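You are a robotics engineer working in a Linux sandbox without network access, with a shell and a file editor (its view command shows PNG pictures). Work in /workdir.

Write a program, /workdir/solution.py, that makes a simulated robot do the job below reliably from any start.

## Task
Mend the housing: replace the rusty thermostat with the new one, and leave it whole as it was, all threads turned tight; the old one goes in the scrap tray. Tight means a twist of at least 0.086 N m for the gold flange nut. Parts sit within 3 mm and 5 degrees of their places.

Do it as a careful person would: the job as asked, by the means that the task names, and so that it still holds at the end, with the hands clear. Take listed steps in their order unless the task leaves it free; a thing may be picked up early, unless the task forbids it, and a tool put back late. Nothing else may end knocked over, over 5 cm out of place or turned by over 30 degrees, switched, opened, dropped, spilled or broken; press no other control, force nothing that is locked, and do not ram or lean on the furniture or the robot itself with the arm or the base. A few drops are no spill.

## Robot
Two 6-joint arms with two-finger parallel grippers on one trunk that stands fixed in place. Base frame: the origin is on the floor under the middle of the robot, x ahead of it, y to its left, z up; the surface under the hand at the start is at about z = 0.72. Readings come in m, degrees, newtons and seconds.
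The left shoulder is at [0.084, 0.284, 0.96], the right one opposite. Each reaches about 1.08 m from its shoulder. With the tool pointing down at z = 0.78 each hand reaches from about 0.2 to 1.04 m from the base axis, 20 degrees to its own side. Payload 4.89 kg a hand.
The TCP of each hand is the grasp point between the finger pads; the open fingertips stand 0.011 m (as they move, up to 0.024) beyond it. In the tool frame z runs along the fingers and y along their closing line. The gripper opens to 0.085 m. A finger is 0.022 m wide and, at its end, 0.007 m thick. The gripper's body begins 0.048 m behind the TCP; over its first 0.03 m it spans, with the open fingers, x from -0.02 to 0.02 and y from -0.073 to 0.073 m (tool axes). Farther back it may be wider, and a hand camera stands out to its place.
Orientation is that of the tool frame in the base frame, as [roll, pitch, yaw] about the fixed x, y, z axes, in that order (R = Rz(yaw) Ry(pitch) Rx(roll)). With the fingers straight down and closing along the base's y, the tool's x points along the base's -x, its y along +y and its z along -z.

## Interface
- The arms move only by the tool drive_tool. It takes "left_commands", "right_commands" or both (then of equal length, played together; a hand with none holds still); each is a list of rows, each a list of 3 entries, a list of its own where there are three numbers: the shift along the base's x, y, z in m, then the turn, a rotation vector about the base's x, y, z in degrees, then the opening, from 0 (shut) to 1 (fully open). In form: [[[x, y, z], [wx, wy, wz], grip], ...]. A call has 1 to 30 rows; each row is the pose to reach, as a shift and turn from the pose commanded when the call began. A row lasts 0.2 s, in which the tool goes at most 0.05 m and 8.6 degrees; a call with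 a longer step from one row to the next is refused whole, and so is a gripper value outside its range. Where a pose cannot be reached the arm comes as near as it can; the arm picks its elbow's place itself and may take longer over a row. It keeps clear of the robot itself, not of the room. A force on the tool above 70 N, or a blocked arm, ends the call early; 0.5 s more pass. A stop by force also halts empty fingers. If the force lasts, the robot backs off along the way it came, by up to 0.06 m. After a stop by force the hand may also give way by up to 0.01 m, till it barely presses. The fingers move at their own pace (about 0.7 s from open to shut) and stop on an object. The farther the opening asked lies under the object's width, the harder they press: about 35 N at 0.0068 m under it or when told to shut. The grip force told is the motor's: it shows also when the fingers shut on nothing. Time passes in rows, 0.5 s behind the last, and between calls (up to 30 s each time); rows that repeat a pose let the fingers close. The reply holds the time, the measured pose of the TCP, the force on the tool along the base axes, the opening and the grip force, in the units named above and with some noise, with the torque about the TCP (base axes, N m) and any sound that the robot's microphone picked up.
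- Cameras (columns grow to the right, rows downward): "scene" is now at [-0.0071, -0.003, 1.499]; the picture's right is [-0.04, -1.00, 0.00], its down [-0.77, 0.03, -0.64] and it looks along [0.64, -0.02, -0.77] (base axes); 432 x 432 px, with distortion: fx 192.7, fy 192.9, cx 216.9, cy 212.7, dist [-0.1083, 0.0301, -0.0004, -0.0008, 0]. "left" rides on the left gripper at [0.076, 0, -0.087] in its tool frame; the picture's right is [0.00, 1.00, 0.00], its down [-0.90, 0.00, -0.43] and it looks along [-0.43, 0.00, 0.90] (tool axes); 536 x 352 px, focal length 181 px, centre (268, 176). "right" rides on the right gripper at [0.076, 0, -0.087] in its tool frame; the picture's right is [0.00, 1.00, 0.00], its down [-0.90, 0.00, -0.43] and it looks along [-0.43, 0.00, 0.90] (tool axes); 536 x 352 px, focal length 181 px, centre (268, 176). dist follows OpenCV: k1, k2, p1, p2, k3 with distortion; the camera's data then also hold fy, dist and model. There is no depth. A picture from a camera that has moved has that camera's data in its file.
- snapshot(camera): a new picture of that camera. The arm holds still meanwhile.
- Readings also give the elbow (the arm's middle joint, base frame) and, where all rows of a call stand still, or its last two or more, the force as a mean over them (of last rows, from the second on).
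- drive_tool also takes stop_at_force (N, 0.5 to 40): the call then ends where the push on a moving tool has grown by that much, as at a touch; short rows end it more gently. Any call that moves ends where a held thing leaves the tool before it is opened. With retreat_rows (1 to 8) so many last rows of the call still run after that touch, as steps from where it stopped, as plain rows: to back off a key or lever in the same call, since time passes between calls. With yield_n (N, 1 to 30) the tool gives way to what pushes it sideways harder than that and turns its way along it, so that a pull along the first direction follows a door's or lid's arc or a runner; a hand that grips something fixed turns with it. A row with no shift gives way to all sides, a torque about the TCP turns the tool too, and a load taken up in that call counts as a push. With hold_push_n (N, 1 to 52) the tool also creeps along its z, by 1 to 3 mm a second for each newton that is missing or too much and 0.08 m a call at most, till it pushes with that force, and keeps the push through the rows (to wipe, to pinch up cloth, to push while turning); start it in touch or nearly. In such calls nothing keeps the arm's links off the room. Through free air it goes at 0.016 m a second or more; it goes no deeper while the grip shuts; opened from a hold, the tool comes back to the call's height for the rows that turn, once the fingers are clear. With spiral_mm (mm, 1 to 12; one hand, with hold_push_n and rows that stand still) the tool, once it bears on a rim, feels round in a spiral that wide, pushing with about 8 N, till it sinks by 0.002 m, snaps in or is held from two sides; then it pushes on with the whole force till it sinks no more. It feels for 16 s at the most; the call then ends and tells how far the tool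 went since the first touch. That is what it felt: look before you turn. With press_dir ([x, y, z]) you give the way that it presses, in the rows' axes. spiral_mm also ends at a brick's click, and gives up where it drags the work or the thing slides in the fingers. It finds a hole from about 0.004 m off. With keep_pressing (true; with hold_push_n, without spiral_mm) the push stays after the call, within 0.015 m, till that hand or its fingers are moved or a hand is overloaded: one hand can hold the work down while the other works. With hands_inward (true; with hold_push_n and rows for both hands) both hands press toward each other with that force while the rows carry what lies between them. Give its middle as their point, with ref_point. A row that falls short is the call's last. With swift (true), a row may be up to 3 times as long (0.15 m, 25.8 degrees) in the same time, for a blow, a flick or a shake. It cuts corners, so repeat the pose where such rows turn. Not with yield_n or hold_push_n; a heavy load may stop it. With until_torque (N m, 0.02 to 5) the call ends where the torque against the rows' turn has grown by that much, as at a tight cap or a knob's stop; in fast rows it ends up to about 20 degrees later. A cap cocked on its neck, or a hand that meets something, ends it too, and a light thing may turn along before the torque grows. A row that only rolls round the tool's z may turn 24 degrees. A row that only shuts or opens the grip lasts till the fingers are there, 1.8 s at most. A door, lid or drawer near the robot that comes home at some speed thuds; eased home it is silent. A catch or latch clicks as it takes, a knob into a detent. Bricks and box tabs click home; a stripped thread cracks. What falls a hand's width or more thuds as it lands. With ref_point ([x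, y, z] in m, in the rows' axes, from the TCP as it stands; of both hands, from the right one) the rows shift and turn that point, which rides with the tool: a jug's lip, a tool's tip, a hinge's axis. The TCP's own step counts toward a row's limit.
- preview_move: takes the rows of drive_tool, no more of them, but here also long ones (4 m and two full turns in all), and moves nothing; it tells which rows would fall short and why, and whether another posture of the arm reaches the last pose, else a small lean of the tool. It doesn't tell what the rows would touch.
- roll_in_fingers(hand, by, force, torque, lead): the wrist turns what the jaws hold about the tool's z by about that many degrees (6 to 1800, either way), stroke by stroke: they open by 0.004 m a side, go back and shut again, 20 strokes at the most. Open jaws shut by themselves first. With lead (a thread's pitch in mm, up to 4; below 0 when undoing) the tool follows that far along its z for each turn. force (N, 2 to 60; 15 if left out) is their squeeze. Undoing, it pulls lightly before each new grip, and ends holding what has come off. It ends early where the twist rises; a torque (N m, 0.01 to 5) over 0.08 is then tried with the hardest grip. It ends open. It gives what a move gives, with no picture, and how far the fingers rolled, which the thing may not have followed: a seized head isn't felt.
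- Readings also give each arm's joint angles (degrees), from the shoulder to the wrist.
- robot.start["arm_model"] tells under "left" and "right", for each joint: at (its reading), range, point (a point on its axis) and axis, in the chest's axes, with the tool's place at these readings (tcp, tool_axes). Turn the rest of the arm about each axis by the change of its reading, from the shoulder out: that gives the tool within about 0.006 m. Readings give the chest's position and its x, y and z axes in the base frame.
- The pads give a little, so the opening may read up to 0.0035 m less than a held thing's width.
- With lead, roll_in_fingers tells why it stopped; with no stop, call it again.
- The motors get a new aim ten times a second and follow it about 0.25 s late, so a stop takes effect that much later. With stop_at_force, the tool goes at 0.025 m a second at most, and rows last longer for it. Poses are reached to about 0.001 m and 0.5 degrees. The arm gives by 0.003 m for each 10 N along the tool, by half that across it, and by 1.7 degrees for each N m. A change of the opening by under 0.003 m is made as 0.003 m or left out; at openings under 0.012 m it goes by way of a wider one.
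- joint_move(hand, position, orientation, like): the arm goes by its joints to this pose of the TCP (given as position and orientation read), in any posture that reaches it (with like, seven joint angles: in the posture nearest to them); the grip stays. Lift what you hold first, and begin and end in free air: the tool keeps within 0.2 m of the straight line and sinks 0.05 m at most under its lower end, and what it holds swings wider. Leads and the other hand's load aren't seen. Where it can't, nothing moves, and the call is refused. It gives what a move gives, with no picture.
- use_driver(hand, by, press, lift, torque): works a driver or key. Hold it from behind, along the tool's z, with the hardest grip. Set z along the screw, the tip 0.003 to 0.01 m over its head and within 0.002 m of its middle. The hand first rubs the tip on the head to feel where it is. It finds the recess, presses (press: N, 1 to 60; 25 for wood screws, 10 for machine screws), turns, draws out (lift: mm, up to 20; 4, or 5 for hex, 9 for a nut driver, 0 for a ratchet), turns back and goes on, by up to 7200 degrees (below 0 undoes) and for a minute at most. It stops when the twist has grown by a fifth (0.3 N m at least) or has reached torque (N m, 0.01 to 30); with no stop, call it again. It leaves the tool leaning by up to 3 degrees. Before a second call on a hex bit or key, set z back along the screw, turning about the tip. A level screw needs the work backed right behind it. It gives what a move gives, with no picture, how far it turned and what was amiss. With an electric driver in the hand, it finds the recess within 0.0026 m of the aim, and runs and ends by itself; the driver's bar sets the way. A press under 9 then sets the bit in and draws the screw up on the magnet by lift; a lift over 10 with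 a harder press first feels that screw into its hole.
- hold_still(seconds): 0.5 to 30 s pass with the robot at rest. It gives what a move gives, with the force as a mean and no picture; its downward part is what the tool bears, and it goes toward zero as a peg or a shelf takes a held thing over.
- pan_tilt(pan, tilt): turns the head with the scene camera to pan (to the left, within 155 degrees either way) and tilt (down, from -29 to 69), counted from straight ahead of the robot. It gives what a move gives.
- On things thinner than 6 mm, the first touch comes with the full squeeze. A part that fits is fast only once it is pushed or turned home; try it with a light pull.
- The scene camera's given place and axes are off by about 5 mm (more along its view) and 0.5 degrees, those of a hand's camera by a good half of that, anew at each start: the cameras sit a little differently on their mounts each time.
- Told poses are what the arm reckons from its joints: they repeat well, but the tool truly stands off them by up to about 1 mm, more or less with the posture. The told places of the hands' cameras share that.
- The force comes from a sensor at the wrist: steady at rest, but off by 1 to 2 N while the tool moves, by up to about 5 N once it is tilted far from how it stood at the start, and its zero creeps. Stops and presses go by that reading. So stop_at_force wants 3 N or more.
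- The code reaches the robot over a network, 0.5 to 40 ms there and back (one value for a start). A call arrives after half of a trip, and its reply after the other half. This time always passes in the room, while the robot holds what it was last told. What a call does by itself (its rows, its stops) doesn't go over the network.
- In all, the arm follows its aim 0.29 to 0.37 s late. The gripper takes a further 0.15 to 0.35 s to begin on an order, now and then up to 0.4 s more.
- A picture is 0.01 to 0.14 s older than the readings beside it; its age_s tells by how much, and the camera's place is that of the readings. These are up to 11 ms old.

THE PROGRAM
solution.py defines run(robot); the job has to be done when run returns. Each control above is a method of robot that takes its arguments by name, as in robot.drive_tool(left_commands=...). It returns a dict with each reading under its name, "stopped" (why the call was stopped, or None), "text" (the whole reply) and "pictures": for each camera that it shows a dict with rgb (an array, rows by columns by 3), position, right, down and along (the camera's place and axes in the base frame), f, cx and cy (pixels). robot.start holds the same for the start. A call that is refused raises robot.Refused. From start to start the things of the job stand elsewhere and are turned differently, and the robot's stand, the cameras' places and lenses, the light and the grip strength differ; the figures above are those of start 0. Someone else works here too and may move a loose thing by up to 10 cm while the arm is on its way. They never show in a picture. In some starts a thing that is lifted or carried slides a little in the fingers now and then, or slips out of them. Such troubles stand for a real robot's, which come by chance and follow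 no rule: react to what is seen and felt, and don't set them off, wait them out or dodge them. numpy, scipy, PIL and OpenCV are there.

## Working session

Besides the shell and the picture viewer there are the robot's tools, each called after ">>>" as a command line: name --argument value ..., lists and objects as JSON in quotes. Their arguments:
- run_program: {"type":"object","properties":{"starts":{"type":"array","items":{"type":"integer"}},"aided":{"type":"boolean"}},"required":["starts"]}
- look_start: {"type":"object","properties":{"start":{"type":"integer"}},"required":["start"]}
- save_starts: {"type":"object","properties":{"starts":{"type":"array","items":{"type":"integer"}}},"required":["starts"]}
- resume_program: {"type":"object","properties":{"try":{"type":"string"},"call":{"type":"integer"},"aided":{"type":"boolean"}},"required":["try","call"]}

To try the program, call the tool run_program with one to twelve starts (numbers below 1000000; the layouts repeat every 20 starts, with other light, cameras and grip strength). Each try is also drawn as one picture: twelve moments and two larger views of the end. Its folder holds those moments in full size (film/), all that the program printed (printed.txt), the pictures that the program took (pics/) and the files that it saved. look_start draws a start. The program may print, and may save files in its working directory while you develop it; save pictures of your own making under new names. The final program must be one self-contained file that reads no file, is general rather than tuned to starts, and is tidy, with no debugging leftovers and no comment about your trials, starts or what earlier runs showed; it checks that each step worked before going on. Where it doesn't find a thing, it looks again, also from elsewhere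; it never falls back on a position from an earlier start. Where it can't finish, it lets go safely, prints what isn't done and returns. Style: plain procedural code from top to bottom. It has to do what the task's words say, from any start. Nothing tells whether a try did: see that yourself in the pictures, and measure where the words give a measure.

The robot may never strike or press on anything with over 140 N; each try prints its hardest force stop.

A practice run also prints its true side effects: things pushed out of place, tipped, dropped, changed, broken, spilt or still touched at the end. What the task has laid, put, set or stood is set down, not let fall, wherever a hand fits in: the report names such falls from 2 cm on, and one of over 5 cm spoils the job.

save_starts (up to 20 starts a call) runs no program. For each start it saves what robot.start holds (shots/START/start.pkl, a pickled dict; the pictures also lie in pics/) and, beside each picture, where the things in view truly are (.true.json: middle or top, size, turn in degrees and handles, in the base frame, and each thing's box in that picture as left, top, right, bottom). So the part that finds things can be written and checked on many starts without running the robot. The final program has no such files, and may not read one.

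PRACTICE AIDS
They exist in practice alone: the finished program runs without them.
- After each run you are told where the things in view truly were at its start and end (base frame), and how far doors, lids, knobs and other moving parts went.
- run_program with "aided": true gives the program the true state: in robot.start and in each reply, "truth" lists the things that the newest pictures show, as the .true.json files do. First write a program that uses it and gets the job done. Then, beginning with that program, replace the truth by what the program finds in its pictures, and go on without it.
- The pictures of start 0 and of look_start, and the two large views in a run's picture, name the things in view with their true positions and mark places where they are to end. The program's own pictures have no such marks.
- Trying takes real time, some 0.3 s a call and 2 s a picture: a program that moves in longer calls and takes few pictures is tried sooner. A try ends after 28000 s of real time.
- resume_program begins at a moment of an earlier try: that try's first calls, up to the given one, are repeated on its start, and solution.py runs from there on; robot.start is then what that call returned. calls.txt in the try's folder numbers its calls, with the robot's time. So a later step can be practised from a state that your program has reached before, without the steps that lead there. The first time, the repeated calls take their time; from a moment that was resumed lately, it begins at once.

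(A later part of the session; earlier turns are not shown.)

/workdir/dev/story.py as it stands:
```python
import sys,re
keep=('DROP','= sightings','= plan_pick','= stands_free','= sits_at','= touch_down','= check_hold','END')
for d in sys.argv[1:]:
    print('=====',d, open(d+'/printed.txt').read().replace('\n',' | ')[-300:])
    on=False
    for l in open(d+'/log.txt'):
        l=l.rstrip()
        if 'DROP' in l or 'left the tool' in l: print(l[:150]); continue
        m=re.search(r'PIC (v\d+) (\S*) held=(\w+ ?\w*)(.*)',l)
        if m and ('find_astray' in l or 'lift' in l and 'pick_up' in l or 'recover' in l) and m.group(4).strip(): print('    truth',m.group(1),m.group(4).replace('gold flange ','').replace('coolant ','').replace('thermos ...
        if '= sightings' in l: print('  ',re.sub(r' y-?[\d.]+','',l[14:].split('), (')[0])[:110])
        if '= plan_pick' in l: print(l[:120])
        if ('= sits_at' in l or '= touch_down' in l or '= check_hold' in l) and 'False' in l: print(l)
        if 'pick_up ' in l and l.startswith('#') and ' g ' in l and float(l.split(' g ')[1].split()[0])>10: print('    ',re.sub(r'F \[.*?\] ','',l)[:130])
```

>>> run_program --starts '[39,40,41,42,43,44]' --aided true

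```text
start 39: the program ran to its end; ended at 552 s after 190 calls; force stops 0; side effects: ts outlet on the floor; picture: runs/015_start39/film.png
truly, at the start (base frame, m): new thermostat middle [0.612, 0.127, 0.745], turned 49.0 degrees; coolant outlet middle [0.739, 0.077, 0.809], turned -135.0 degrees; gold flange nut middle [0.774, 0.112, 0.799], turned -135.0 degrees; gold flange nut middle [0.704, 0.042, 0.799], turned -135.0 degrees; scrap tray top [0.569, -0.041, 0.724], turned -140.0 degrees; piston middle [0.762, 0.27, 0.733], turned 135.0 degrees; leaflet middle [0.777, -0.221, 0.853], turned -144.0 degrees; inner pad middle [0.815, 0.322, 0.728], turned -45.0 degrees; scrap tray middle [0.569, -0.041, 0.735], turned -140.0 degrees; dust boot middle [0.841, 0.186, 0.728], turned 135.0 degrees
truly, at the end (base frame, m): new thermostat middle [0.612, 0.127, 0.745], turned 49.0 degrees; coolant outlet middle [0.777, 0.188, 0.025], turned 79.0 degrees; gold flange nut middle [0.525, 0.082, 0.725], turned -99.0 degrees; gold flange nut middle [0.679, 0.193, 0.725], turned -15.0 degrees; rusty thermostat middle [0.739, 0.077, 0.773], turned -135.0 degrees; scrap tray top [0.566, -0.045, 0.724], turned -139.0 degrees; dust boot middle [0.841, 0.186, 0.728], turned 135.0 degrees; outer pad middle [0.903, 0.234, 0.728], turned -43.0 degrees; piston middle [0.762, 0.27, 0.733], turned 135.0 degrees; grease tub middle [0.955, 0.137, 0.732], turned -135.0 degrees; inner pad middle [0.815, 0.322, 0.728], turned -45.0 degrees; green box inner wall middle [0.943, 0.309, 0.721], turned to -0.0 degrees (shut 90.0, open 0.0); green box wall top middle [0.962, 0.328, 0.721], turned to -0.0 degrees (shut 90.0, open 0.0); green box front wall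 middle [0.981, 0.348, 0.721], turned to -0.0 degrees (shut 90.0, open 0.0); green box right front ear middle [1.069, 0.258, 0.721], turned to -0.0 degrees (shut 90.0, open 0.0); green box left front ear middle [0.891, 0.435, 0.721], turned to -0.0 degrees (shut 90.0, open 0.0)
truly, parts that move: green box inner wall turns from 90 (shut) to 0 (open) degrees: -0 at the start, -0 to -0 on the way, -0 at the end; green box wall top turns from 90 (shut) to 0 (open) degrees: -0 at the start, -0 to -0 on the way, -0 at the end; green box left front ear turns from 90 (shut) to 0 (open) degrees: -0 at the start, -0 to -0 on the way, -0 at the end; green box front wall turns from 90 (shut) to 0 (open) degrees: -0 at the start, -0 to -0 on the way, -0 at the end; green box right front ear turns from 90 (shut) to 0 (open) degrees: -0 at the start, -0 to -0 on the way, -0 at the end; green box right side turns from 90 (shut) to 0 (open) degrees: 0 at the start, 0 to 0 on the way, 0 at the end
Looking for the second nut again.
Looking for the outlet again.
Not done: the outlet is lost
t 552.3 calls 190 pics 50

start 40: the program ran to its end; ended at 1208 s after 464 calls; force stops 0; side effects: none; picture: runs/015_start40/film.png
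truly, at the start (base frame, m): new thermostat middle [0.692, 0.193, 0.745], turned 22.0 degrees; coolant outlet middle [0.739, 0.077, 0.809], turned -135.0 degrees; gold flange nut middle [0.774, 0.112, 0.799], turned -135.0 degrees; gold flange nut middle [0.704, 0.042, 0.799], turned -135.0 degrees; scrap tray top [0.52, -0.064, 0.724], turned -104.0 degrees; leaflet middle [0.775, -0.166, 0.853], turned -149.0 degrees; piston middle [0.762, 0.27, 0.733], turned 135.0 degrees; inner pad middle [0.815, 0.322, 0.728], turned -45.0 degrees; dust boot middle [0.841, 0.186, 0.728], turned 135.0 degrees; outer pad middle [0.903, 0.234, 0.728], turned -43.0 degrees; scrap tray middle [0.52, -0.064, 0.735], turned -104.0 degrees; green box left front ear middle [0.891, 0.435, 0.721], turned to -0.0 degrees (shut 90.0, open 0.0); green box inner wall middle [0.943, 0.309, 0.721], turned to -0.0 degrees (shut 90.0, open 0.0); green box wall top middle [0.962, 0.328, 0.721], turned to -0.0 degrees (shut 90.0, open 0.0)
truly, at the end (base frame, m): coolant outlet middle [0.739, 0.077, 0.809], turned -135.0 degrees; gold flange nut middle [0.774, 0.112, 0.799], turned -32.0 degrees; gold flange nut middle [0.704, 0.042, 0.799], turned -96.0 degrees; rusty thermostat middle [0.519, -0.065, 0.749], turned -135.0 degrees; scrap tray top [0.52, -0.064, 0.724], turned -104.0 degrees; dust boot middle [0.841, 0.186, 0.728], turned 135.0 degrees; piston middle [0.762, 0.27, 0.733], turned 135.0 degrees; outer pad middle [0.903, 0.234, 0.728], turned -43.0 degrees; grease tub middle [0.955, 0.137, 0.732], turned -135.0 degrees; leaflet middle [0.775, -0.166, 0.853], turned -149.0 degrees; inner pad middle [0.815, 0.322, 0.728], turned -45.0 degrees; green box inner wall middle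 [0.943, 0.309, 0.721], turned to -0.0 degrees (shut 90.0, open 0.0); green box wall top middle [0.962, 0.328, 0.721], turned to -0.0 degrees (shut 90.0, open 0.0); scrap tray middle [0.52, -0.064, 0.735], turned -104.0 degrees; green box front wall middle [0.981, 0.348, 0.721], turned to -0.0 degrees (shut 90.0, open 0.0); green box right front ear middle [1.069, 0.258, 0.721], turned to -0.0 degrees (shut 90.0, open 0.0)
truly, parts that move: green box left front ear turns from 90 (shut) to 0 (open) degrees: -0 at the start, -0 to -0 on the way, -0 at the end; green box inner wall turns from 90 (shut) to 0 (open) degrees: -0 at the start, -0 to -0 on the way, -0 at the end; green box wall top turns from 90 (shut) to 0 (open) degrees: -0 at the start, -0 to -0 on the way, -0 at the end; green box front wall turns from 90 (shut) to 0 (open) degrees: -0 at the start, -0 to -0 on the way, -0 at the end; green box right front ear turns from 90 (shut) to 0 (open) degrees: -0 at the start, -0 to -0 on the way, -0 at the end
Looking for the second nut again.
Looking for the old thermostat again.
Looking for the outlet again.
Looking for the first nut again.
Looking for the first nut again.
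Looking for the first nut again.
The housing is mended.
t 1207.5 calls 464 pics 104

start 41: the program ran to its end; ended at 1452 s after 538 calls; force stops 0; side effects: none; picture: runs/015_start41/film.png
truly, at the start (base frame, m): new thermostat middle [0.663, -0.011, 0.745], turned 124.0 degrees; coolant outlet middle [0.774, 0.112, 0.809], turned -135.0 degrees; gold flange nut middle [0.81, 0.148, 0.799], turned -135.0 degrees; gold flange nut middle [0.739, 0.077, 0.799], turned -135.0 degrees; scrap tray top [0.544, -0.075, 0.724], turned 150.0 degrees; leaflet middle [0.862, -0.156, 0.853], turned -134.0 degrees; piston middle [0.798, 0.305, 0.733], turned 135.0 degrees; scrap tray middle [0.544, -0.075, 0.735], turned 150.0 degrees; inner pad middle [0.85, 0.358, 0.728], turned -45.0 degrees; dust boot middle [0.876, 0.221, 0.728], turned 135.0 degrees; outer pad middle [0.938, 0.269, 0.728], turned -43.0 degrees; green box left front ear middle [0.927, 0.47, 0.721], turned to -0.0 degrees (shut 90.0, open 0.0)
truly, at the end (base frame, m): coolant outlet middle [0.774, 0.112, 0.809], turned -135.0 degrees; gold flange nut middle [0.81, 0.148, 0.799], turned -150.0 degrees; gold flange nut middle [0.739, 0.077, 0.799], turned -33.0 degrees; rusty thermostat middle [0.543, -0.082, 0.747], turned -160.0 degrees; scrap tray top [0.544, -0.075, 0.724], turned 150.0 degrees; dust boot middle [0.876, 0.221, 0.728], turned 135.0 degrees; piston middle [0.798, 0.305, 0.733], turned 135.0 degrees; outer pad middle [0.938, 0.269, 0.728], turned -43.0 degrees; grease tub middle [0.99, 0.173, 0.732], turned -135.0 degrees; inner pad middle [0.85, 0.358, 0.728], turned -45.0 degrees; leaflet middle [0.862, -0.156, 0.853], turned -134.0 degrees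; green box inner wall middle [0.978, 0.345, 0.721], turned to -0.0 degrees (shut 90.0, open 0.0); green box wall top middle [0.997, 0.364, 0.721], turned to -0.0 degrees (shut 90.0, open 0.0); green box front wall middle [1.016, 0.383, 0.721], turned to -0.0 degrees (shut 90.0, open 0.0); green box right front ear middle [1.104, 0.293, 0.721], turned to -0.0 degrees (shut 90.0, open 0.0); scrap tray middle [0.544, -0.075, 0.735], turned 150.0 degrees
truly, parts that move: green box left front ear turns from 90 (shut) to 0 (open) degrees: -0 at the start, -0 to -0 on the way, -0 at the end; green box inner wall turns from 90 (shut) to 0 (open) degrees: -0 at the start, -0 to -0 on the way, -0 at the end; green box wall top turns from 90 (shut) to 0 (open) degrees: -0 at the start, -0 to -0 on the way, -0 at the end; green box front wall turns from 90 (shut) to 0 (open) degrees: -0 at the start, -0 to -0 on the way, -0 at the end; green box right front ear turns from 90 (shut) to 0 (open) degrees: -0 at the start, -0 to -0 on the way, -0 at the end
Looking for the first nut again.
Looking for the second nut again.
Looking for the second nut again.
Looking for the outlet again.
Looking for the old thermostat again.
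Looking for the old thermostat again.
Looking for the new thermostat again.
Looking for the outlet again.
Looking for the second nut again.
The housing is mended.
t 1451.7 calls 538 pics 139

start 42: the program ran to its end; ended at 1162 s after 449 calls; force stops 0; side effects: none; picture: runs/015_start42/film.png
truly, at the start (base frame, m): new thermostat middle [0.786, 0.145, 0.745], turned 85.0 degrees; coolant outlet middle [0.668, 0.148, 0.809], turned -135.0 degrees; gold flange nut middle [0.704, 0.183, 0.799], turned -135.0 degrees; gold flange nut middle [0.633, 0.112, 0.799], turned -135.0 degrees; scrap tray top [0.512, 0.044, 0.724], turned -139.0 degrees; piston middle [0.692, 0.341, 0.733], turned 135.0 degrees; inner pad middle [0.744, 0.393, 0.728], turned -45.0 degrees; leaflet middle [0.748, -0.113, 0.853], turned -134.0 degrees; scrap tray middle [0.512, 0.044, 0.735], turned -139.0 degrees; dust boot middle [0.77, 0.257, 0.728], turned 135.0 degrees; green box left front ear middle [0.82, 0.506, 0.721], turned to -0.0 degrees (shut 90.0, open 0.0); outer pad middle [0.832, 0.305, 0.728], turned -43.0 degrees; green box inner wall middle [0.872, 0.38, 0.721], turned to -0.0 degrees (shut 90.0, open 0.0); green box wall top middle [0.891, 0.399, 0.721], turned to -0.0 degrees (shut 90.0, open 0.0); green box front wall middle [0.91, 0.418, 0.721], turned to -0.0 degrees (shut 90.0, open 0.0); green box left side middle [0.893, 0.578, 0.721], turned to 0.0 degrees (shut 90.0, open 0.0)
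truly, at the end (base frame, m): coolant outlet middle [0.669, 0.148, 0.809], turned -135.0 degrees; gold flange nut middle [0.704, 0.183, 0.799], turned -26.0 degrees; gold flange nut middle [0.633, 0.112, 0.799], turned -33.0 degrees; rusty thermostat middle [0.511, 0.039, 0.747], turned -130.0 degrees; scrap tray top [0.512, 0.044, 0.724], turned -139.0 degrees; dust boot middle [0.77, 0.257, 0.728], turned 135.0 degrees; piston middle [0.692, 0.341, 0.733], turned 135.0 degrees; outer pad middle [0.832, 0.305, 0.728], turned -43.0 degrees; grease tub middle [0.884, 0.208, 0.732], turned -135.0 degrees; inner pad middle [0.744, 0.393, 0.728], turned -45.0 degrees; leaflet middle [0.748, -0.113, 0.853], turned -134.0 degrees; scrap tray middle [0.512, 0.044, 0.735], turned -139.0 degrees; green box inner wall middle [0.872, 0.38, 0.721], turned to -0.0 degrees (shut 90.0, open 0.0); green box wall top middle [0.891, 0.399, 0.721], turned to -0.0 degrees (shut 90.0, open 0.0); green box front wall middle [0.91, 0.418, 0.721], turned to -0.0 degrees (shut 90.0, open 0.0); green box right front ear middle [0.998, 0.328, 0.721], turned to -0.0 degrees (shut 90.0, open 0.0)
truly, parts that move: green box left front ear turns from 90 (shut) to 0 (open) degrees: -0 at the start, -0 to -0 on the way, -0 at the end; green box inner wall turns from 90 (shut) to 0 (open) degrees: -0 at the start, -0 to -0 on the way, -0 at the end; green box wall top turns from 90 (shut) to 0 (open) degrees: -0 at the start, -0 to -0 on the way, -0 at the end; green box front wall turns from 90 (shut) to 0 (open) degrees: -0 at the start, -0 to -0 on the way, -0 at the end; green box left side turns from 90 (shut) to 0 (open) degrees: 0 at the start, 0 to 0 on the way, 0 at the end; green box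 right front ear turns from 90 (shut) to 0 (open) degrees: -0 at the start, -0 to -0 on the way, -0 at the end
Looking for the outlet again.
Looking for the old thermostat again.
Looking for the new thermostat again.
Looking for the new thermostat again.
Looking for the first nut again.
Looking for the second nut again.
The housing is mended.
t 1162.2 calls 449 pics 104

start 43: the program ran to its end; ended at 1294 s after 487 calls; force stops 0; side effects: none; picture: runs/015_start43/film.png
truly, at the start (base frame, m): new thermostat middle [0.557, 0.064, 0.745], turned 32.0 degrees; coolant outlet middle [0.668, 0.006, 0.809], turned -135.0 degrees; gold flange nut middle [0.704, 0.042, 0.799], turned -135.0 degrees; gold flange nut middle [0.633, -0.029, 0.799], turned -135.0 degrees; scrap tray top [0.453, -0.087, 0.724], turned -136.0 degrees; leaflet middle [0.735, -0.246, 0.853], turned -154.0 degrees; piston middle [0.692, 0.199, 0.733], turned 135.0 degrees; inner pad middle [0.744, 0.252, 0.728], turned -45.0 degrees; scrap tray middle [0.453, -0.087, 0.735], turned -136.0 degrees; dust boot middle [0.77, 0.115, 0.728], turned 135.0 degrees
truly, at the end (base frame, m): coolant outlet middle [0.669, 0.007, 0.809], turned -135.0 degrees; gold flange nut middle [0.704, 0.042, 0.799], turned -91.0 degrees; gold flange nut middle [0.633, -0.029, 0.799], turned -92.0 degrees; rusty thermostat middle [0.452, -0.09, 0.749], turned -135.0 degrees; scrap tray top [0.453, -0.087, 0.724], turned -136.0 degrees; dust boot middle [0.77, 0.115, 0.728], turned 135.0 degrees; piston middle [0.692, 0.199, 0.733], turned 135.0 degrees; outer pad middle [0.832, 0.163, 0.728], turned -43.0 degrees; grease tub middle [0.884, 0.066, 0.732], turned -135.0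 degrees; leaflet middle [0.735, -0.246, 0.853], turned -154.0 degrees; inner pad middle [0.744, 0.252, 0.728], turned -45.0 degrees; green box inner wall middle [0.872, 0.238, 0.721], turned to -0.0 degrees (shut 90.0, open 0.0); scrap tray middle [0.453, -0.087, 0.735], turned -136.0 degrees; green box wall top middle [0.891, 0.257, 0.721], turned to -0.0 degrees (shut 90.0, open 0.0); green box front wall middle [0.91, 0.277, 0.721], turned to -0.0 degrees (shut 90.0, open 0.0); green box right front ear middle [0.998, 0.187, 0.721], turned to -0.0 degrees (shut 90.0, open 0.0)
truly, parts that move: green box inner wall turns from 90 (shut) to 0 (open) degrees: -0 at the start, -0 to -0 on the way, -0 at the end; green box wall top turns from 90 (shut) to 0 (open) degrees: -0 at the start, -0 to -0 on the way, -0 at the end; green box left front ear turns from 90 (shut) to 0 (open) degrees: -0 at the start, -0 to -0 on the way, -0 at the end; green box front wall turns from 90 (shut) to 0 (open) degrees: -0 at the start, -0 to -0 on the way, -0 at the end; green box right front ear turns from 90 (shut) to 0 (open) degrees: -0 at the start, -0 to -0 on the way, -0 at the end
Looking for the first nut again.
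Looking for the new thermostat again.
Looking for the new thermostat again.
Looking for the new thermostat again.
Looking for the second nut again.
The housing is mended.
t 1294.0 calls 487 pics 116

start 44: the program ran to its end; ended at 829 s after 347 calls; force stops 0; side effects: none; picture: runs/015_start44/film.png
truly, at the start (base frame, m): new thermostat middle [0.504, 0.01, 0.745], turned 145.0 degrees; coolant outlet middle [0.739, 0.077, 0.809], turned -135.0 degrees; gold flange nut middle [0.774, 0.112, 0.799], turned -135.0 degrees; gold flange nut middle [0.704, 0.042, 0.799], turned -135.0 degrees; scrap tray top [0.576, -0.107, 0.724], turned -132.0 degrees; scrap tray middle [0.576, -0.107, 0.735], turned -132.0 degrees; leaflet middle [0.907, -0.167, 0.853], turned -124.0 degrees; piston middle [0.762, 0.27, 0.733], turned 135.0 degrees; inner pad middle [0.815, 0.322, 0.728], turned -45.0 degrees; dust boot middle [0.841, 0.186, 0.728], turned 135.0 degrees; outer pad middle [0.903, 0.234, 0.728], turned -43.0 degrees; green box left front ear middle [0.891, 0.435, 0.721], turned to -0.0 degrees (shut 90.0, open 0.0)
truly, at the end (base frame, m): coolant outlet middle [0.739, 0.077, 0.809], turned -135.0 degrees; gold flange nut middle [0.774, 0.112, 0.799], turned -29.0 degrees; gold flange nut middle [0.704, 0.042, 0.799], turned -30.0 degrees; rusty thermostat middle [0.576, -0.106, 0.749], turned -134.0 degrees; scrap tray top [0.576, -0.107, 0.724], turned -132.0 degrees; dust boot middle [0.841, 0.186, 0.728], turned 135.0 degrees; piston middle [0.762, 0.27, 0.733], turned 135.0 degrees; outer pad middle [0.903, 0.234, 0.728], turned -43.0 degrees; grease tub middle [0.955, 0.137, 0.732], turned -135.0 degrees; inner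 pad middle [0.815, 0.322, 0.728], turned -45.0 degrees; leaflet middle [0.907, -0.167, 0.853], turned -124.0 degrees; green box inner wall middle [0.943, 0.309, 0.721], turned to -0.0 degrees (shut 90.0, open 0.0); green box wall top middle [0.962, 0.328, 0.721], turned to -0.0 degrees (shut 90.0, open 0.0); scrap tray middle [0.576, -0.107, 0.735], turned -132.0 degrees; green box front wall middle [0.981, 0.348, 0.721], turned to -0.0 degrees (shut 90.0, open 0.0); green box right front ear middle [1.069, 0.258, 0.721], turned to -0.0 degrees (shut 90.0, open 0.0)
truly, parts that move: green box left front ear turns from 90 (shut) to 0 (open) degrees: -0 at the start, -0 to -0 on the way, -0 at the end; green box inner wall turns from 90 (shut) to 0 (open) degrees: -0 at the start, -0 to -0 on the way, -0 at the end; green box wall top turns from 90 (shut) to 0 (open) degrees: -0 at the start, -0 to -0 on the way, -0 at the end; green box front wall turns from 90 (shut) to 0 (open) degrees: -0 at the start, -0 to -0 on the way, -0 at the end; green box right front ear turns from 90 (shut) to 0 (open) degrees: -0 at the start, -0 to -0 on the way, -0 at the end
Looking for the first nut again.
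Looking for the outlet again.
Looking for the old thermostat again.
Looking for the new thermostat again.
The housing is mended.
t 828.7 calls 347 pics 63
```

```bash
cd /workdir && python3 dev/story.py runs/015_start39 runs/015_start40 runs/015_start41
```

```text
===== runs/015_start39 Looking for the second nut again. | Looking for the outlet again. | Not done: the outlet is lost | t 552.3 calls 190 pics 50 | 
   DROP second nut at [-0.0786  0.0508  0.126 ]
    truth v007  flange nut [0.668, 0.132, 0.725] y-15 t0 z0.720
    second nut ((1.414, [0.6674 0.1312 0.7211] t0.0 az0
    second nut ((1.428, [0.6669 0.1311 0.7211] t0.6 az-86
   = plan_pick second nut [0.6669 0.1311 0.7483] y0.0 t0.0 az0
     #101 t281.6 handle>recover>pick_up [0.667, 0.1311, 0.7482] y0.1  Tz 0.02 w 0.0144 g 28.3
    truth v015  nut [0.667, 0.132, 0.823] y-16 t0 z0.818
    truth v016  flange nut [0.535, 0.081, 0.725] y-75 t0 z0.720
    second nut ((1.215, [0.5338 0.0804 0.7206] t0.0 az0
    second nut ((1.505, [0.5337 0.08   0.7211] t4.2 az63
   DROP outlet at [-0.0622 -0.048   0.1802]
    truth v027  outlet [0.777, 0.188, 0.025] y79 t109 z-0.035; nut [0.525, 0.082, 0.725] y-99 t0 z0.720; scrap tray [0.566, -0.045, 0.735] y-139 t0 z0.720
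    outlet ((0.495, [ 0.743  -0.2063  0.7607] t115.9 az-17
    outlet ((0.553, [0.8759 0.2465 0.7522] t111.5 az-44
    outlet ((0.630, [0.9213 0.2224 0.7483] t105.5 az148
    outlet ((0.517, [0.7397 0.0673 0.7305] t0.0 az0
    outlet ((0.517, [0.7438 0.0261 0.7626] t123.2 az126
    outlet ((0.492, [0.7548 0.1213 0.7601] t112.4 az-84
===== runs/015_start40 Looking for the second nut again. | Looking for the old thermostat again. | Looking for the outlet again. | Looking for the first nut again. | Looking for the first nut again. | Looking for the first nut again. | The housing is mended. | t 1207.5 calls 464 pics 104 | 
   DROP second nut at [-0.1153  0.1043  0.126 ]
    truth v007  flange nut [0.636, 0.176, 0.725] y-7 t0 z0.720
    second nut ((1.287, [0.6361 0.1761 0.7221] t0.0 az0
    second nut ((1.426, [0.6366 0.1761 0.7216] t0.0 az0
   DROP old thermostat at [0.     0.     0.1377]
    truth v021  ts [0.739, 0.076, 0.773] y-135 t0 z0.748
    old thermostat ((1.846, [0.7393 0.0797 0.7494] t3.6 az-90
    old thermostat ((1.803, [0.7393 0.0797 0.7494] t3.6 az-90
   = plan_pick old thermostat [0.7393 0.0797 0.8164] y0.0 t0.0 az0
     #145 t376.4 handle>pick_up [0.7394, 0.0783, 0.8166] y-0.2  Tz 0.0 w 0.0137 g 40.1
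    truth v029  rusty ts [0.738, 0.079, 0.844] y-135 t0 z0.818
   DROP outlet at [-0.1399  0.0031  0.1805]
    truth v039  outlet [0.561, 0.078, 0.749] y-137 t0 z0.720
    outlet ((1.421, [0.5609 0.0793 0.7168] t0.0 az113
    outlet ((1.365, [0.5615 0.0783 0.7187] t0.0 az0
   DROP first nut at [-0.049  -0.0491  0.1258]
    truth v055  flange nut [0.684, 0.022, 0.731] y-7 t0 z0.726
    first nut ((0.912, [0.6832 0.0205 0.7267] t12.1 az73
    first nut ((1.139, [0.6838 0.0223 0.7276] t0.0 az176
   = plan_pick first nut [0.682  0.0206 0.7546] y45.0 t10.0 az-135
     #262 t646.7 handle>recover>pick_up [0.682, 0.0201, 0.7542] y45.0 lean10 Tz 0.03 w 0.0148 g 39.3
    truth v063  nut [0.684, 0.022, 0.849] y-7 t0 z0.843
    truth v064  flange nut [0.606, 0.105, 0.725] y-97 t0 z0.720
    first nut ((1.088, [0.6063 0.1041 0.7211] t4.3 az96
    first nut ((1.434, [0.6062 0.1049 0.7216] t0.0 az0
   DROP first nut at [-0.1001  0.0066  0.1262]
    truth v075  flange nut [0.633, 0.087, 0.725] y-67 t0 z0.720
    first nut ((1.127, [0.6332 0.0876 0.7212] t0.0 az0
    first nut ((1.429, [0.6328 0.0877 0.7216] t0.0 az75
   = plan_pick first nut [0.6328 0.0877 0.7488] y-150.0 t0.0 az0
     #322 t821.7 handle>recover>pick_up [0.6324, 0.0875, 0.7488] y-150.0  Tz -0.04 w 0.0129 g 40.1
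   DROP first nut at [-0.1062  0.0106  0.1075]
    truth v083  flange nut [0.633, 0.087, 0.725] y-59 t0 z0.720
    first nut ((1.110, [0.633  0.0875 0.7211] t0.0 az0
    first nut ((1.406, [0.633  0.0875 0.7216] t0.0 az0
   = plan_pick first nut [0.633  0.0875 0.7488] y0.0 t0.0 az0
     #347 t893.2 handle>recover>pick_up [0.6328, 0.0872, 0.7488] y-0.1  Tz -0.01 w 0.0148 g 40.2
    truth v091  nut [0.632, 0.087, 0.823] y-59 t1 z0.817
    truth v092  flange nut [0.607, 0.104, 0.725] y-104 t0 z0.720
    first nut ((1.095, [0.6072 0.104  0.7216] t3.6 az94
    first nut ((1.402, [0.6071 0.1048 0.7216] t0.0 az90
===== runs/015_start41  the second nut again. | Looking for the outlet again. | Looking for the old thermostat again. | Looking for the old thermostat again. | Looking for the new thermostat again. | Looking for the outlet again. | Looking for the second nut again. | The housing is mended. | t 1451.7 calls 538 pics 139 | 
#46 t112.8 handle>lay_down>touch_down>lower [0.6264, 0.0923, 0.8108] y-45.0  F [-0.5, 0.2, 0.1] Tz -0.02 w 0.0 g 25.2 STOP stopped in row 9 (left hand
    truth v006  flange nut [0.626, 0.093, 0.725] y-15 t0 z0.720
    first nut ((1.221, [0.626  0.0925 0.7205] t0.0 az0
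    first nut ((1.483, [0.6257 0.0928 0.721 ] t0.9 az-177
#92 t259.6 handle>lay_down>carry>travel [0.6458, 0.159, 0.8455] y-44.8  F [-0.6, 0.5, 0.6] Tz 0.0 w 0.0 g 25.5 STOP stopped in row 16 (left hand): the
    truth v014  flange nut [0.679, 0.168, 0.725] y-15 t0 z0.720
    second nut ((1.319, [0.6794 0.1684 0.72  ] t0.0 az0
    second nut ((1.421, [0.679  0.1681 0.7211] t0.5 az-146
   = plan_pick second nut [0.679  0.1681 0.7483] y0.0 t0.0 az0
     #114 t330.0 handle>recover>pick_up [0.6793, 0.1682, 0.7482] y0.0  Tz 0.0 w 0.0129 g 33.6
#116 t333.5 handle>recover>pick_up>lift>lift [0.6789, 0.1683, 0.8044] y0.0  F [-0.7, 0.0, -0.2] Tz -0.02 w 0.0 g 27.2 STOP stopped in row 6 (left hand
    truth v022  flange nut [0.681, 0.169, 0.725] y-31 t0 z0.720
    truth v025  ts [0.774, 0.112, 0.773] y-135 t0 z0.748
    second nut ((1.078, [0.6809 0.1691 0.7205] t0.0 az0
    second nut ((1.410, [0.6809 0.1695 0.7205] t0.6 az-127
   = plan_pick second nut [0.6809 0.1695 0.7477] y0.0 t0.0 az0
     #138 t404.2 handle>recover>pick_up [0.6807, 0.1698, 0.748] y0.2 lean1 Tz -0.02 w 0.0129 g 33.9
    truth v030  nut [0.681, 0.17, 0.824] y-30 t0 z0.819
    truth v031  flange nut [0.683, 0.204, 0.725] y-75 t0 z0.720
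    second nut ((1.093, [0.6829 0.2034 0.7195] t0.0 az0
    second nut ((1.437, [0.6829 0.2043 0.7205] t0.0 az79
#173 t498.8 handle>lay_down>carry>travel [0.6865, 0.0988, 0.9009] y-44.9  F [-0.6, 0.6, 0.4] Tz -0.02 w 0.0 g 24.9 STOP stopped in row 6 (left hand): 
    truth v042  outlet [0.644, 0.156, 0.745] y-124 t109 z0.692
    outlet ((1.308, [0.6648 0.1406 0.7489] t107.4 az143
    outlet ((1.182, [0.6653 0.1384 0.7524] t107.7 az141
   = plan_pick outlet [0.6304 0.1663 0.751 ] y-38.6 t40.0 az141
     #194 t571.8 handle>recover>pick_up [0.6308, 0.1661, 0.7508] y-38.7 lean40 Tz 0.14 w 0.0318 g 33.5
    truth v050  outlet [0.643, 0.156, 0.915] y-124 t109 z0.862; nut [0.625, 0.092, 0.725] y-15 t0 z0.720
    truth v051  outlet [0.514, 0.081, 0.904] y-146 t29 z0.856
    truth v052  outlet [0.52, 0.075, 0.749] y-146 t0 z0.720
    outlet ((1.450, [0.5198 0.0752 0.7167] t0.0 az0
    outlet ((1.420, [0.5205 0.0752 0.7167] t0.0 az0
   DROP old thermostat at [-0.0308 -0.0252  0.1664]
    truth v064  ts [0.774, 0.112, 0.773] y-142 t0 z0.748
    old thermostat ((1.542, [0.7747 0.1131 0.7486] t0.0 az0
    old thermostat ((1.854, [0.7743 0.1146 0.7487] t3.6 az-90
   = plan_pick old thermostat [0.7743 0.1146 0.8157] y0.0 t0.0 az0
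     #256 t736.6 handle>pick_up [0.7746, 0.1134, 0.8158] y0.1  Tz -0.03 w 0.0137 g 33.7
    truth v072  rusty ts [0.774, 0.114, 0.845] y-141 t1 z0.819
#262 t747.4 handle>scrap>touch_down>lower [0.5433, -0.0771, 0.8501] y0.1  F [-0.8, 0.4, 0.3] Tz 0.0 w 0.0 g 27.3 STOP stopped in row 10 (left hand): t
    truth v074  ts [0.544, -0.058, 0.747] y-160 t69 z0.704
    old thermostat ((1.204, [ 0.5442 -0.082   0.7375] t69.0 az90
    old thermostat ((1.308, [ 0.5432 -0.0822  0.7392] t70.0 az90
   = plan_pick old thermostat [ 0.5434 -0.054   0.7598] y-90.4 t0.0 az0
     #284 t810.2 handle>pick_up [0.5435, -0.0535, 0.7597] y-90.4  Tz 0.0 w 0.0511 g 33.7
    truth v082  rusty ts [0.543, -0.059, 0.871] y-160 t69 z0.828
   DROP new thermostat at [-0.0368 -0.0412  0.1665]
#305 t846.1 handle>fit>seat>carry>travel [0.663, -0.0111, 0.8724] y-86.1  F [-0.9, 0.0, 0.4] Tz -0.02 w 0.0 g 27.2 STOP stopped in row 5 (left hand): 
    truth v087  ts [0.666, -0.012, 0.745] y124 t0 z0.720
    new thermostat ((1.711, [ 0.6661 -0.0112  0.719 ] t0.0 az0
    new thermostat ((1.616, [ 0.6656 -0.0117  0.7202] t0.0 az0
   DROP outlet at [-0.2148 -0.0317  0.1798]
    truth v102  outlet [0.541, 0.081, 0.749] y-131 t0 z0.720
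    outlet ((1.502, [0.541  0.0804 0.7164] t0.0 az0
    outlet ((1.416, [0.5426 0.0804 0.717 ] t1.5 az-179
   DROP second nut at [-0.0547  0.0755  0.1259]
    truth v120  flange nut [0.707, 0.196, 0.725] y-75 t0 z0.720
    second nut ((1.212, [0.7072 0.1962 0.7211] t1.1 az22
    second nut ((1.418, [0.7073 0.1965 0.721 ] t0.0 az94
   = plan_pick second nut [0.7073 0.1965 0.7482] y0.0 t0.0 az0
     #469 t1258.6 handle>recover>pick_up [0.7073, 0.1963, 0.7481] y0.3  Tz -0.01 w 0.0133 g 33.7
    truth v128  nut [0.707, 0.196, 0.823] y-88 t1 z0.818
    truth v129  flange nut [0.65, 0.153, 0.725] y-133 t0 z0.720
    second nut ((1.072, [0.6491 0.1529 0.721 ] t5.1 az-45
    second nut ((1.446, [0.6494 0.1526 0.7205] t0.0 az0
```

```bash
cd /workdir && grep -n "free_spot\|DROP" runs/015_start39/log.txt; grep -A8 "DROP outlet" runs/015_start39/log.txt | cut -c1-200; python3 dev/story.py runs/015_start42 runs/015_start43 runs/015_start44 | grep -v "^    [a-z]* *[a-z]* ((" | cut -c1-150
```

```text
7:   = free_spot first nut [0.68  0.194 0.72 ]
51:   = free_spot outlet [ 0.4624 -0.1437  0.7201]
52:   = free_spot first nut [0.6784 0.1923 0.7201]
88:   = free_spot outlet [ 0.4624 -0.1437  0.7201]
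89:   = free_spot second nut [0.5344 0.0803 0.7201]
90:   DROP second nut at [-0.0786  0.0508  0.126 ]
122:   = free_spot outlet [ 0.4624 -0.1437  0.7201]
123:   = free_spot second nut [0.5344 0.0803 0.7201]
161:   = free_spot outlet [ 0.4584 -0.14    0.7201]
162:   DROP outlet at [-0.0622 -0.048   0.1802]
   DROP outlet at [-0.0622 -0.048   0.1802]
#136 t369.4 handle>lay_down>carry>travel [0.6455, 0.0039, 0.9007] y-45.1  F [0.1, 0.7, -1.1] Tz -0.03 w 0.0412 g 0.2  ['heard: thud']
#137 t370.9 handle>lay_down>carry>travel [0.6451, 0.0041, 0.9004] y-45.1  F [0.2, 0.6, -0.8] Tz -0.01 w 0.0 g 16.3  
#138 t373.8 handle>recover>find_astray>look_round>travel [0.6451, 0.0042, 0.8807] y-160.0  F [0.4, -0.1, -1.0] Tz -0.01 w 0.04 g 0.1  
#139 PIC v027 handle>recover>find_astray>look_round>look held=None coolant outlet [0.777, 0.188, 0.025] y79 t109 z-0.035; gold flange nut [0.525, 0.082, 0.725] y-99 t0 z0.720; scrap tray [0.566, -0.04
#140 t376.6 handle>recover>find_astray>look_round>travel [0.645, 0.0042, 0.8802] y-70.0  F [0.6, 0.2, -1.0] Tz -0.03 w 0.04 g 0.0  
#141 PIC v028 handle>recover>find_astray>look_round>look held=None 
#142 t379.4 handle>recover>find_astray>look_round>travel [0.645, 0.0042, 0.8802] y20.1  F [-0.7, -0.6, -0.5] Tz -0.01 w 0.04 g 0.1  
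#143 PIC v029 handle>recover>find_astray>look_round>look held=None 
===== runs/015_start42 Looking for the outlet again. | Looking for the old thermostat again. | Looking for the new thermostat again. | Looking for the
   DROP outlet at [0.     0.     0.1626]
   = plan_pick outlet [0.6686 0.1476 0.8323] y0.0 t0.0 az0
     #112 t309.5 handle>recover>pick_up [0.6688, 0.1469, 0.8324] y-0.1  Tz 0.01 w 0.032 g 23.2
    truth v017  outlet [0.668, 0.147, 0.876] y-135 t0 z0.847
    truth v018  outlet [0.568, 0.243, 0.876] y-180 t1 z0.847
    truth v019  outlet [0.568, 0.243, 0.749] y-180 t0 z0.720
   DROP old thermostat at [-0.0624 -0.042   0.1665]
    truth v031  ts [0.494, 0.217, 0.743] y-133 t69 z0.706
   = plan_pick old thermostat [0.4949 0.2208 0.7544] y73.8 t0.0 az0
     #175 t462.1 handle>pick_up [0.4945, 0.2213, 0.7542] y74.0  Tz 0.02 w 0.0511 g 23.7
    truth v039  rusty ts [0.493, 0.217, 0.873] y-132 t69 z0.835
   = plan_pick new thermostat [0.787  0.1447 0.7854] y0.0 t0.0 az0
     #206 t552.0 handle>recover>pick_up [0.7872, 0.1448, 0.785] y-0.3  Tz 0.03 w 0.014 g 23.7
    truth v050  new ts [0.786, 0.145, 0.846] y85 t0 z0.820
    truth v051  ts [0.404, 0.104, 0.745] y40 t0 z0.720
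   DROP new thermostat at [-0.2632 -0.0435  0.1464]
    truth v062  ts [0.403, 0.105, 0.745] y39 t0 z0.720
   DROP first nut at [-0.1945  0.0149  0.1263]
    truth v083  flange nut [0.468, 0.135, 0.725] y-13 t0 z0.720
   DROP second nut at [0.065  0.1414 0.1259]
    truth v095  flange nut [0.738, 0.307, 0.725] y-16 t0 z0.720
===== runs/015_start43 Looking for the first nut again. | Looking for the new thermostat again. | Looking for the new thermostat again. | Looking for 
   DROP first nut at [-0.048  0.116  0.126]
    truth v006  flange nut [0.613, 0.103, 0.725] y-4 t0 z0.720
    truth v009  ts [0.668, 0.006, 0.773] y-135 t0 z0.748
   = plan_pick first nut [0.6128 0.1029 0.7476] y0.0 t0.0 az0
     #68 t198.7 handle>recover>pick_up [0.6132, 0.1026, 0.7477] y-0.1  Tz 0.02 w 0.015 g 26.1
    truth v014  nut [0.613, 0.103, 0.824] y-4 t0 z0.818
    truth v015  flange nut [0.62, 0.122, 0.725] y-49 t0 z0.720
   DROP new thermostat at [-0.0476  0.0245  0.1665]
    truth v036  ts [0.602, 0.041, 0.745] y-10 t0 z0.720
   DROP new thermostat at [-0.0662  0.0343  0.1068]
    truth v046  ts [0.602, 0.041, 0.745] y-11 t0 z0.720
   DROP new thermostat at [0.     0.     0.1471]
    truth v056  ts [0.667, 0.007, 0.773] y-25 t0 z0.748
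   = plan_pick new thermostat [0.6669 0.008  0.8155] y0.0 t0.0 az0
     #253 t697.6 handle>recover>pick_up [0.6672, 0.0075, 0.8154] y0.1  Tz 0.03 w 0.0139 g 26.5
    truth v064  new ts [0.668, 0.008, 0.844] y-24 t0 z0.819
    truth v065  ts [0.48, 0.053, 0.745] y-70 t0 z0.720
   DROP second nut at [-0.1365 -0.0247  0.0864]
    truth v089  flange nut [0.532, -0.018, 0.725] y-14 t0 z0.720
    truth v093  flange nut [0.564, 0.045, 0.725] y-13 t0 z0.720
    truth v094  flange nut [0.566, 0.051, 0.725] y-13 t0 z0.720
    second nut ()
   = plan_pick second nut [0.5663 0.0509 0.7476] y0.0 t0.0 az0
     #415 t1094.9 handle>recover>pick_up [0.5663, 0.051, 0.7473] y-0.1  Tz 0.04 w 0.0143 g 25.8
    truth v105  nut [0.567, 0.051, 0.823] y-14 t0 z0.818
    truth v106  flange nut [0.48, 0.043, 0.725] y-60 t0 z0.720
===== runs/015_start44 Looking for the first nut again. | Looking for the outlet again. | Looking for the old thermostat again. | Looking for the new 
   DROP first nut at [-0.148  0.     0.126]
    truth v006  flange nut [0.598, 0.074, 0.725] y-15 t0 z0.720
   DROP outlet at [-0.0789  0.0891  0.1798]
    truth v017  outlet [0.668, 0.154, 0.749] y-136 t0 z0.720
   DROP old thermostat at [-0.0249 -0.0282  0.1661]
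    truth v028  ts [0.739, 0.077, 0.773] y-134 t0 z0.748
   = plan_pick old thermostat [0.7393 0.0781 0.8177] y0.0 t0.0 az0
     #161 t430.3 handle>pick_up [0.7395, 0.0778, 0.8177] y-0.1  Tz 0.02 w 0.0135 g 35.0
    truth v036  rusty ts [0.738, 0.078, 0.843] y-134 t0 z0.817
   DROP new thermostat at [-0.235  -0.0672  0.1266]
    truth v041  ts [0.504, 0.011, 0.745] y145 t0 z0.720
```

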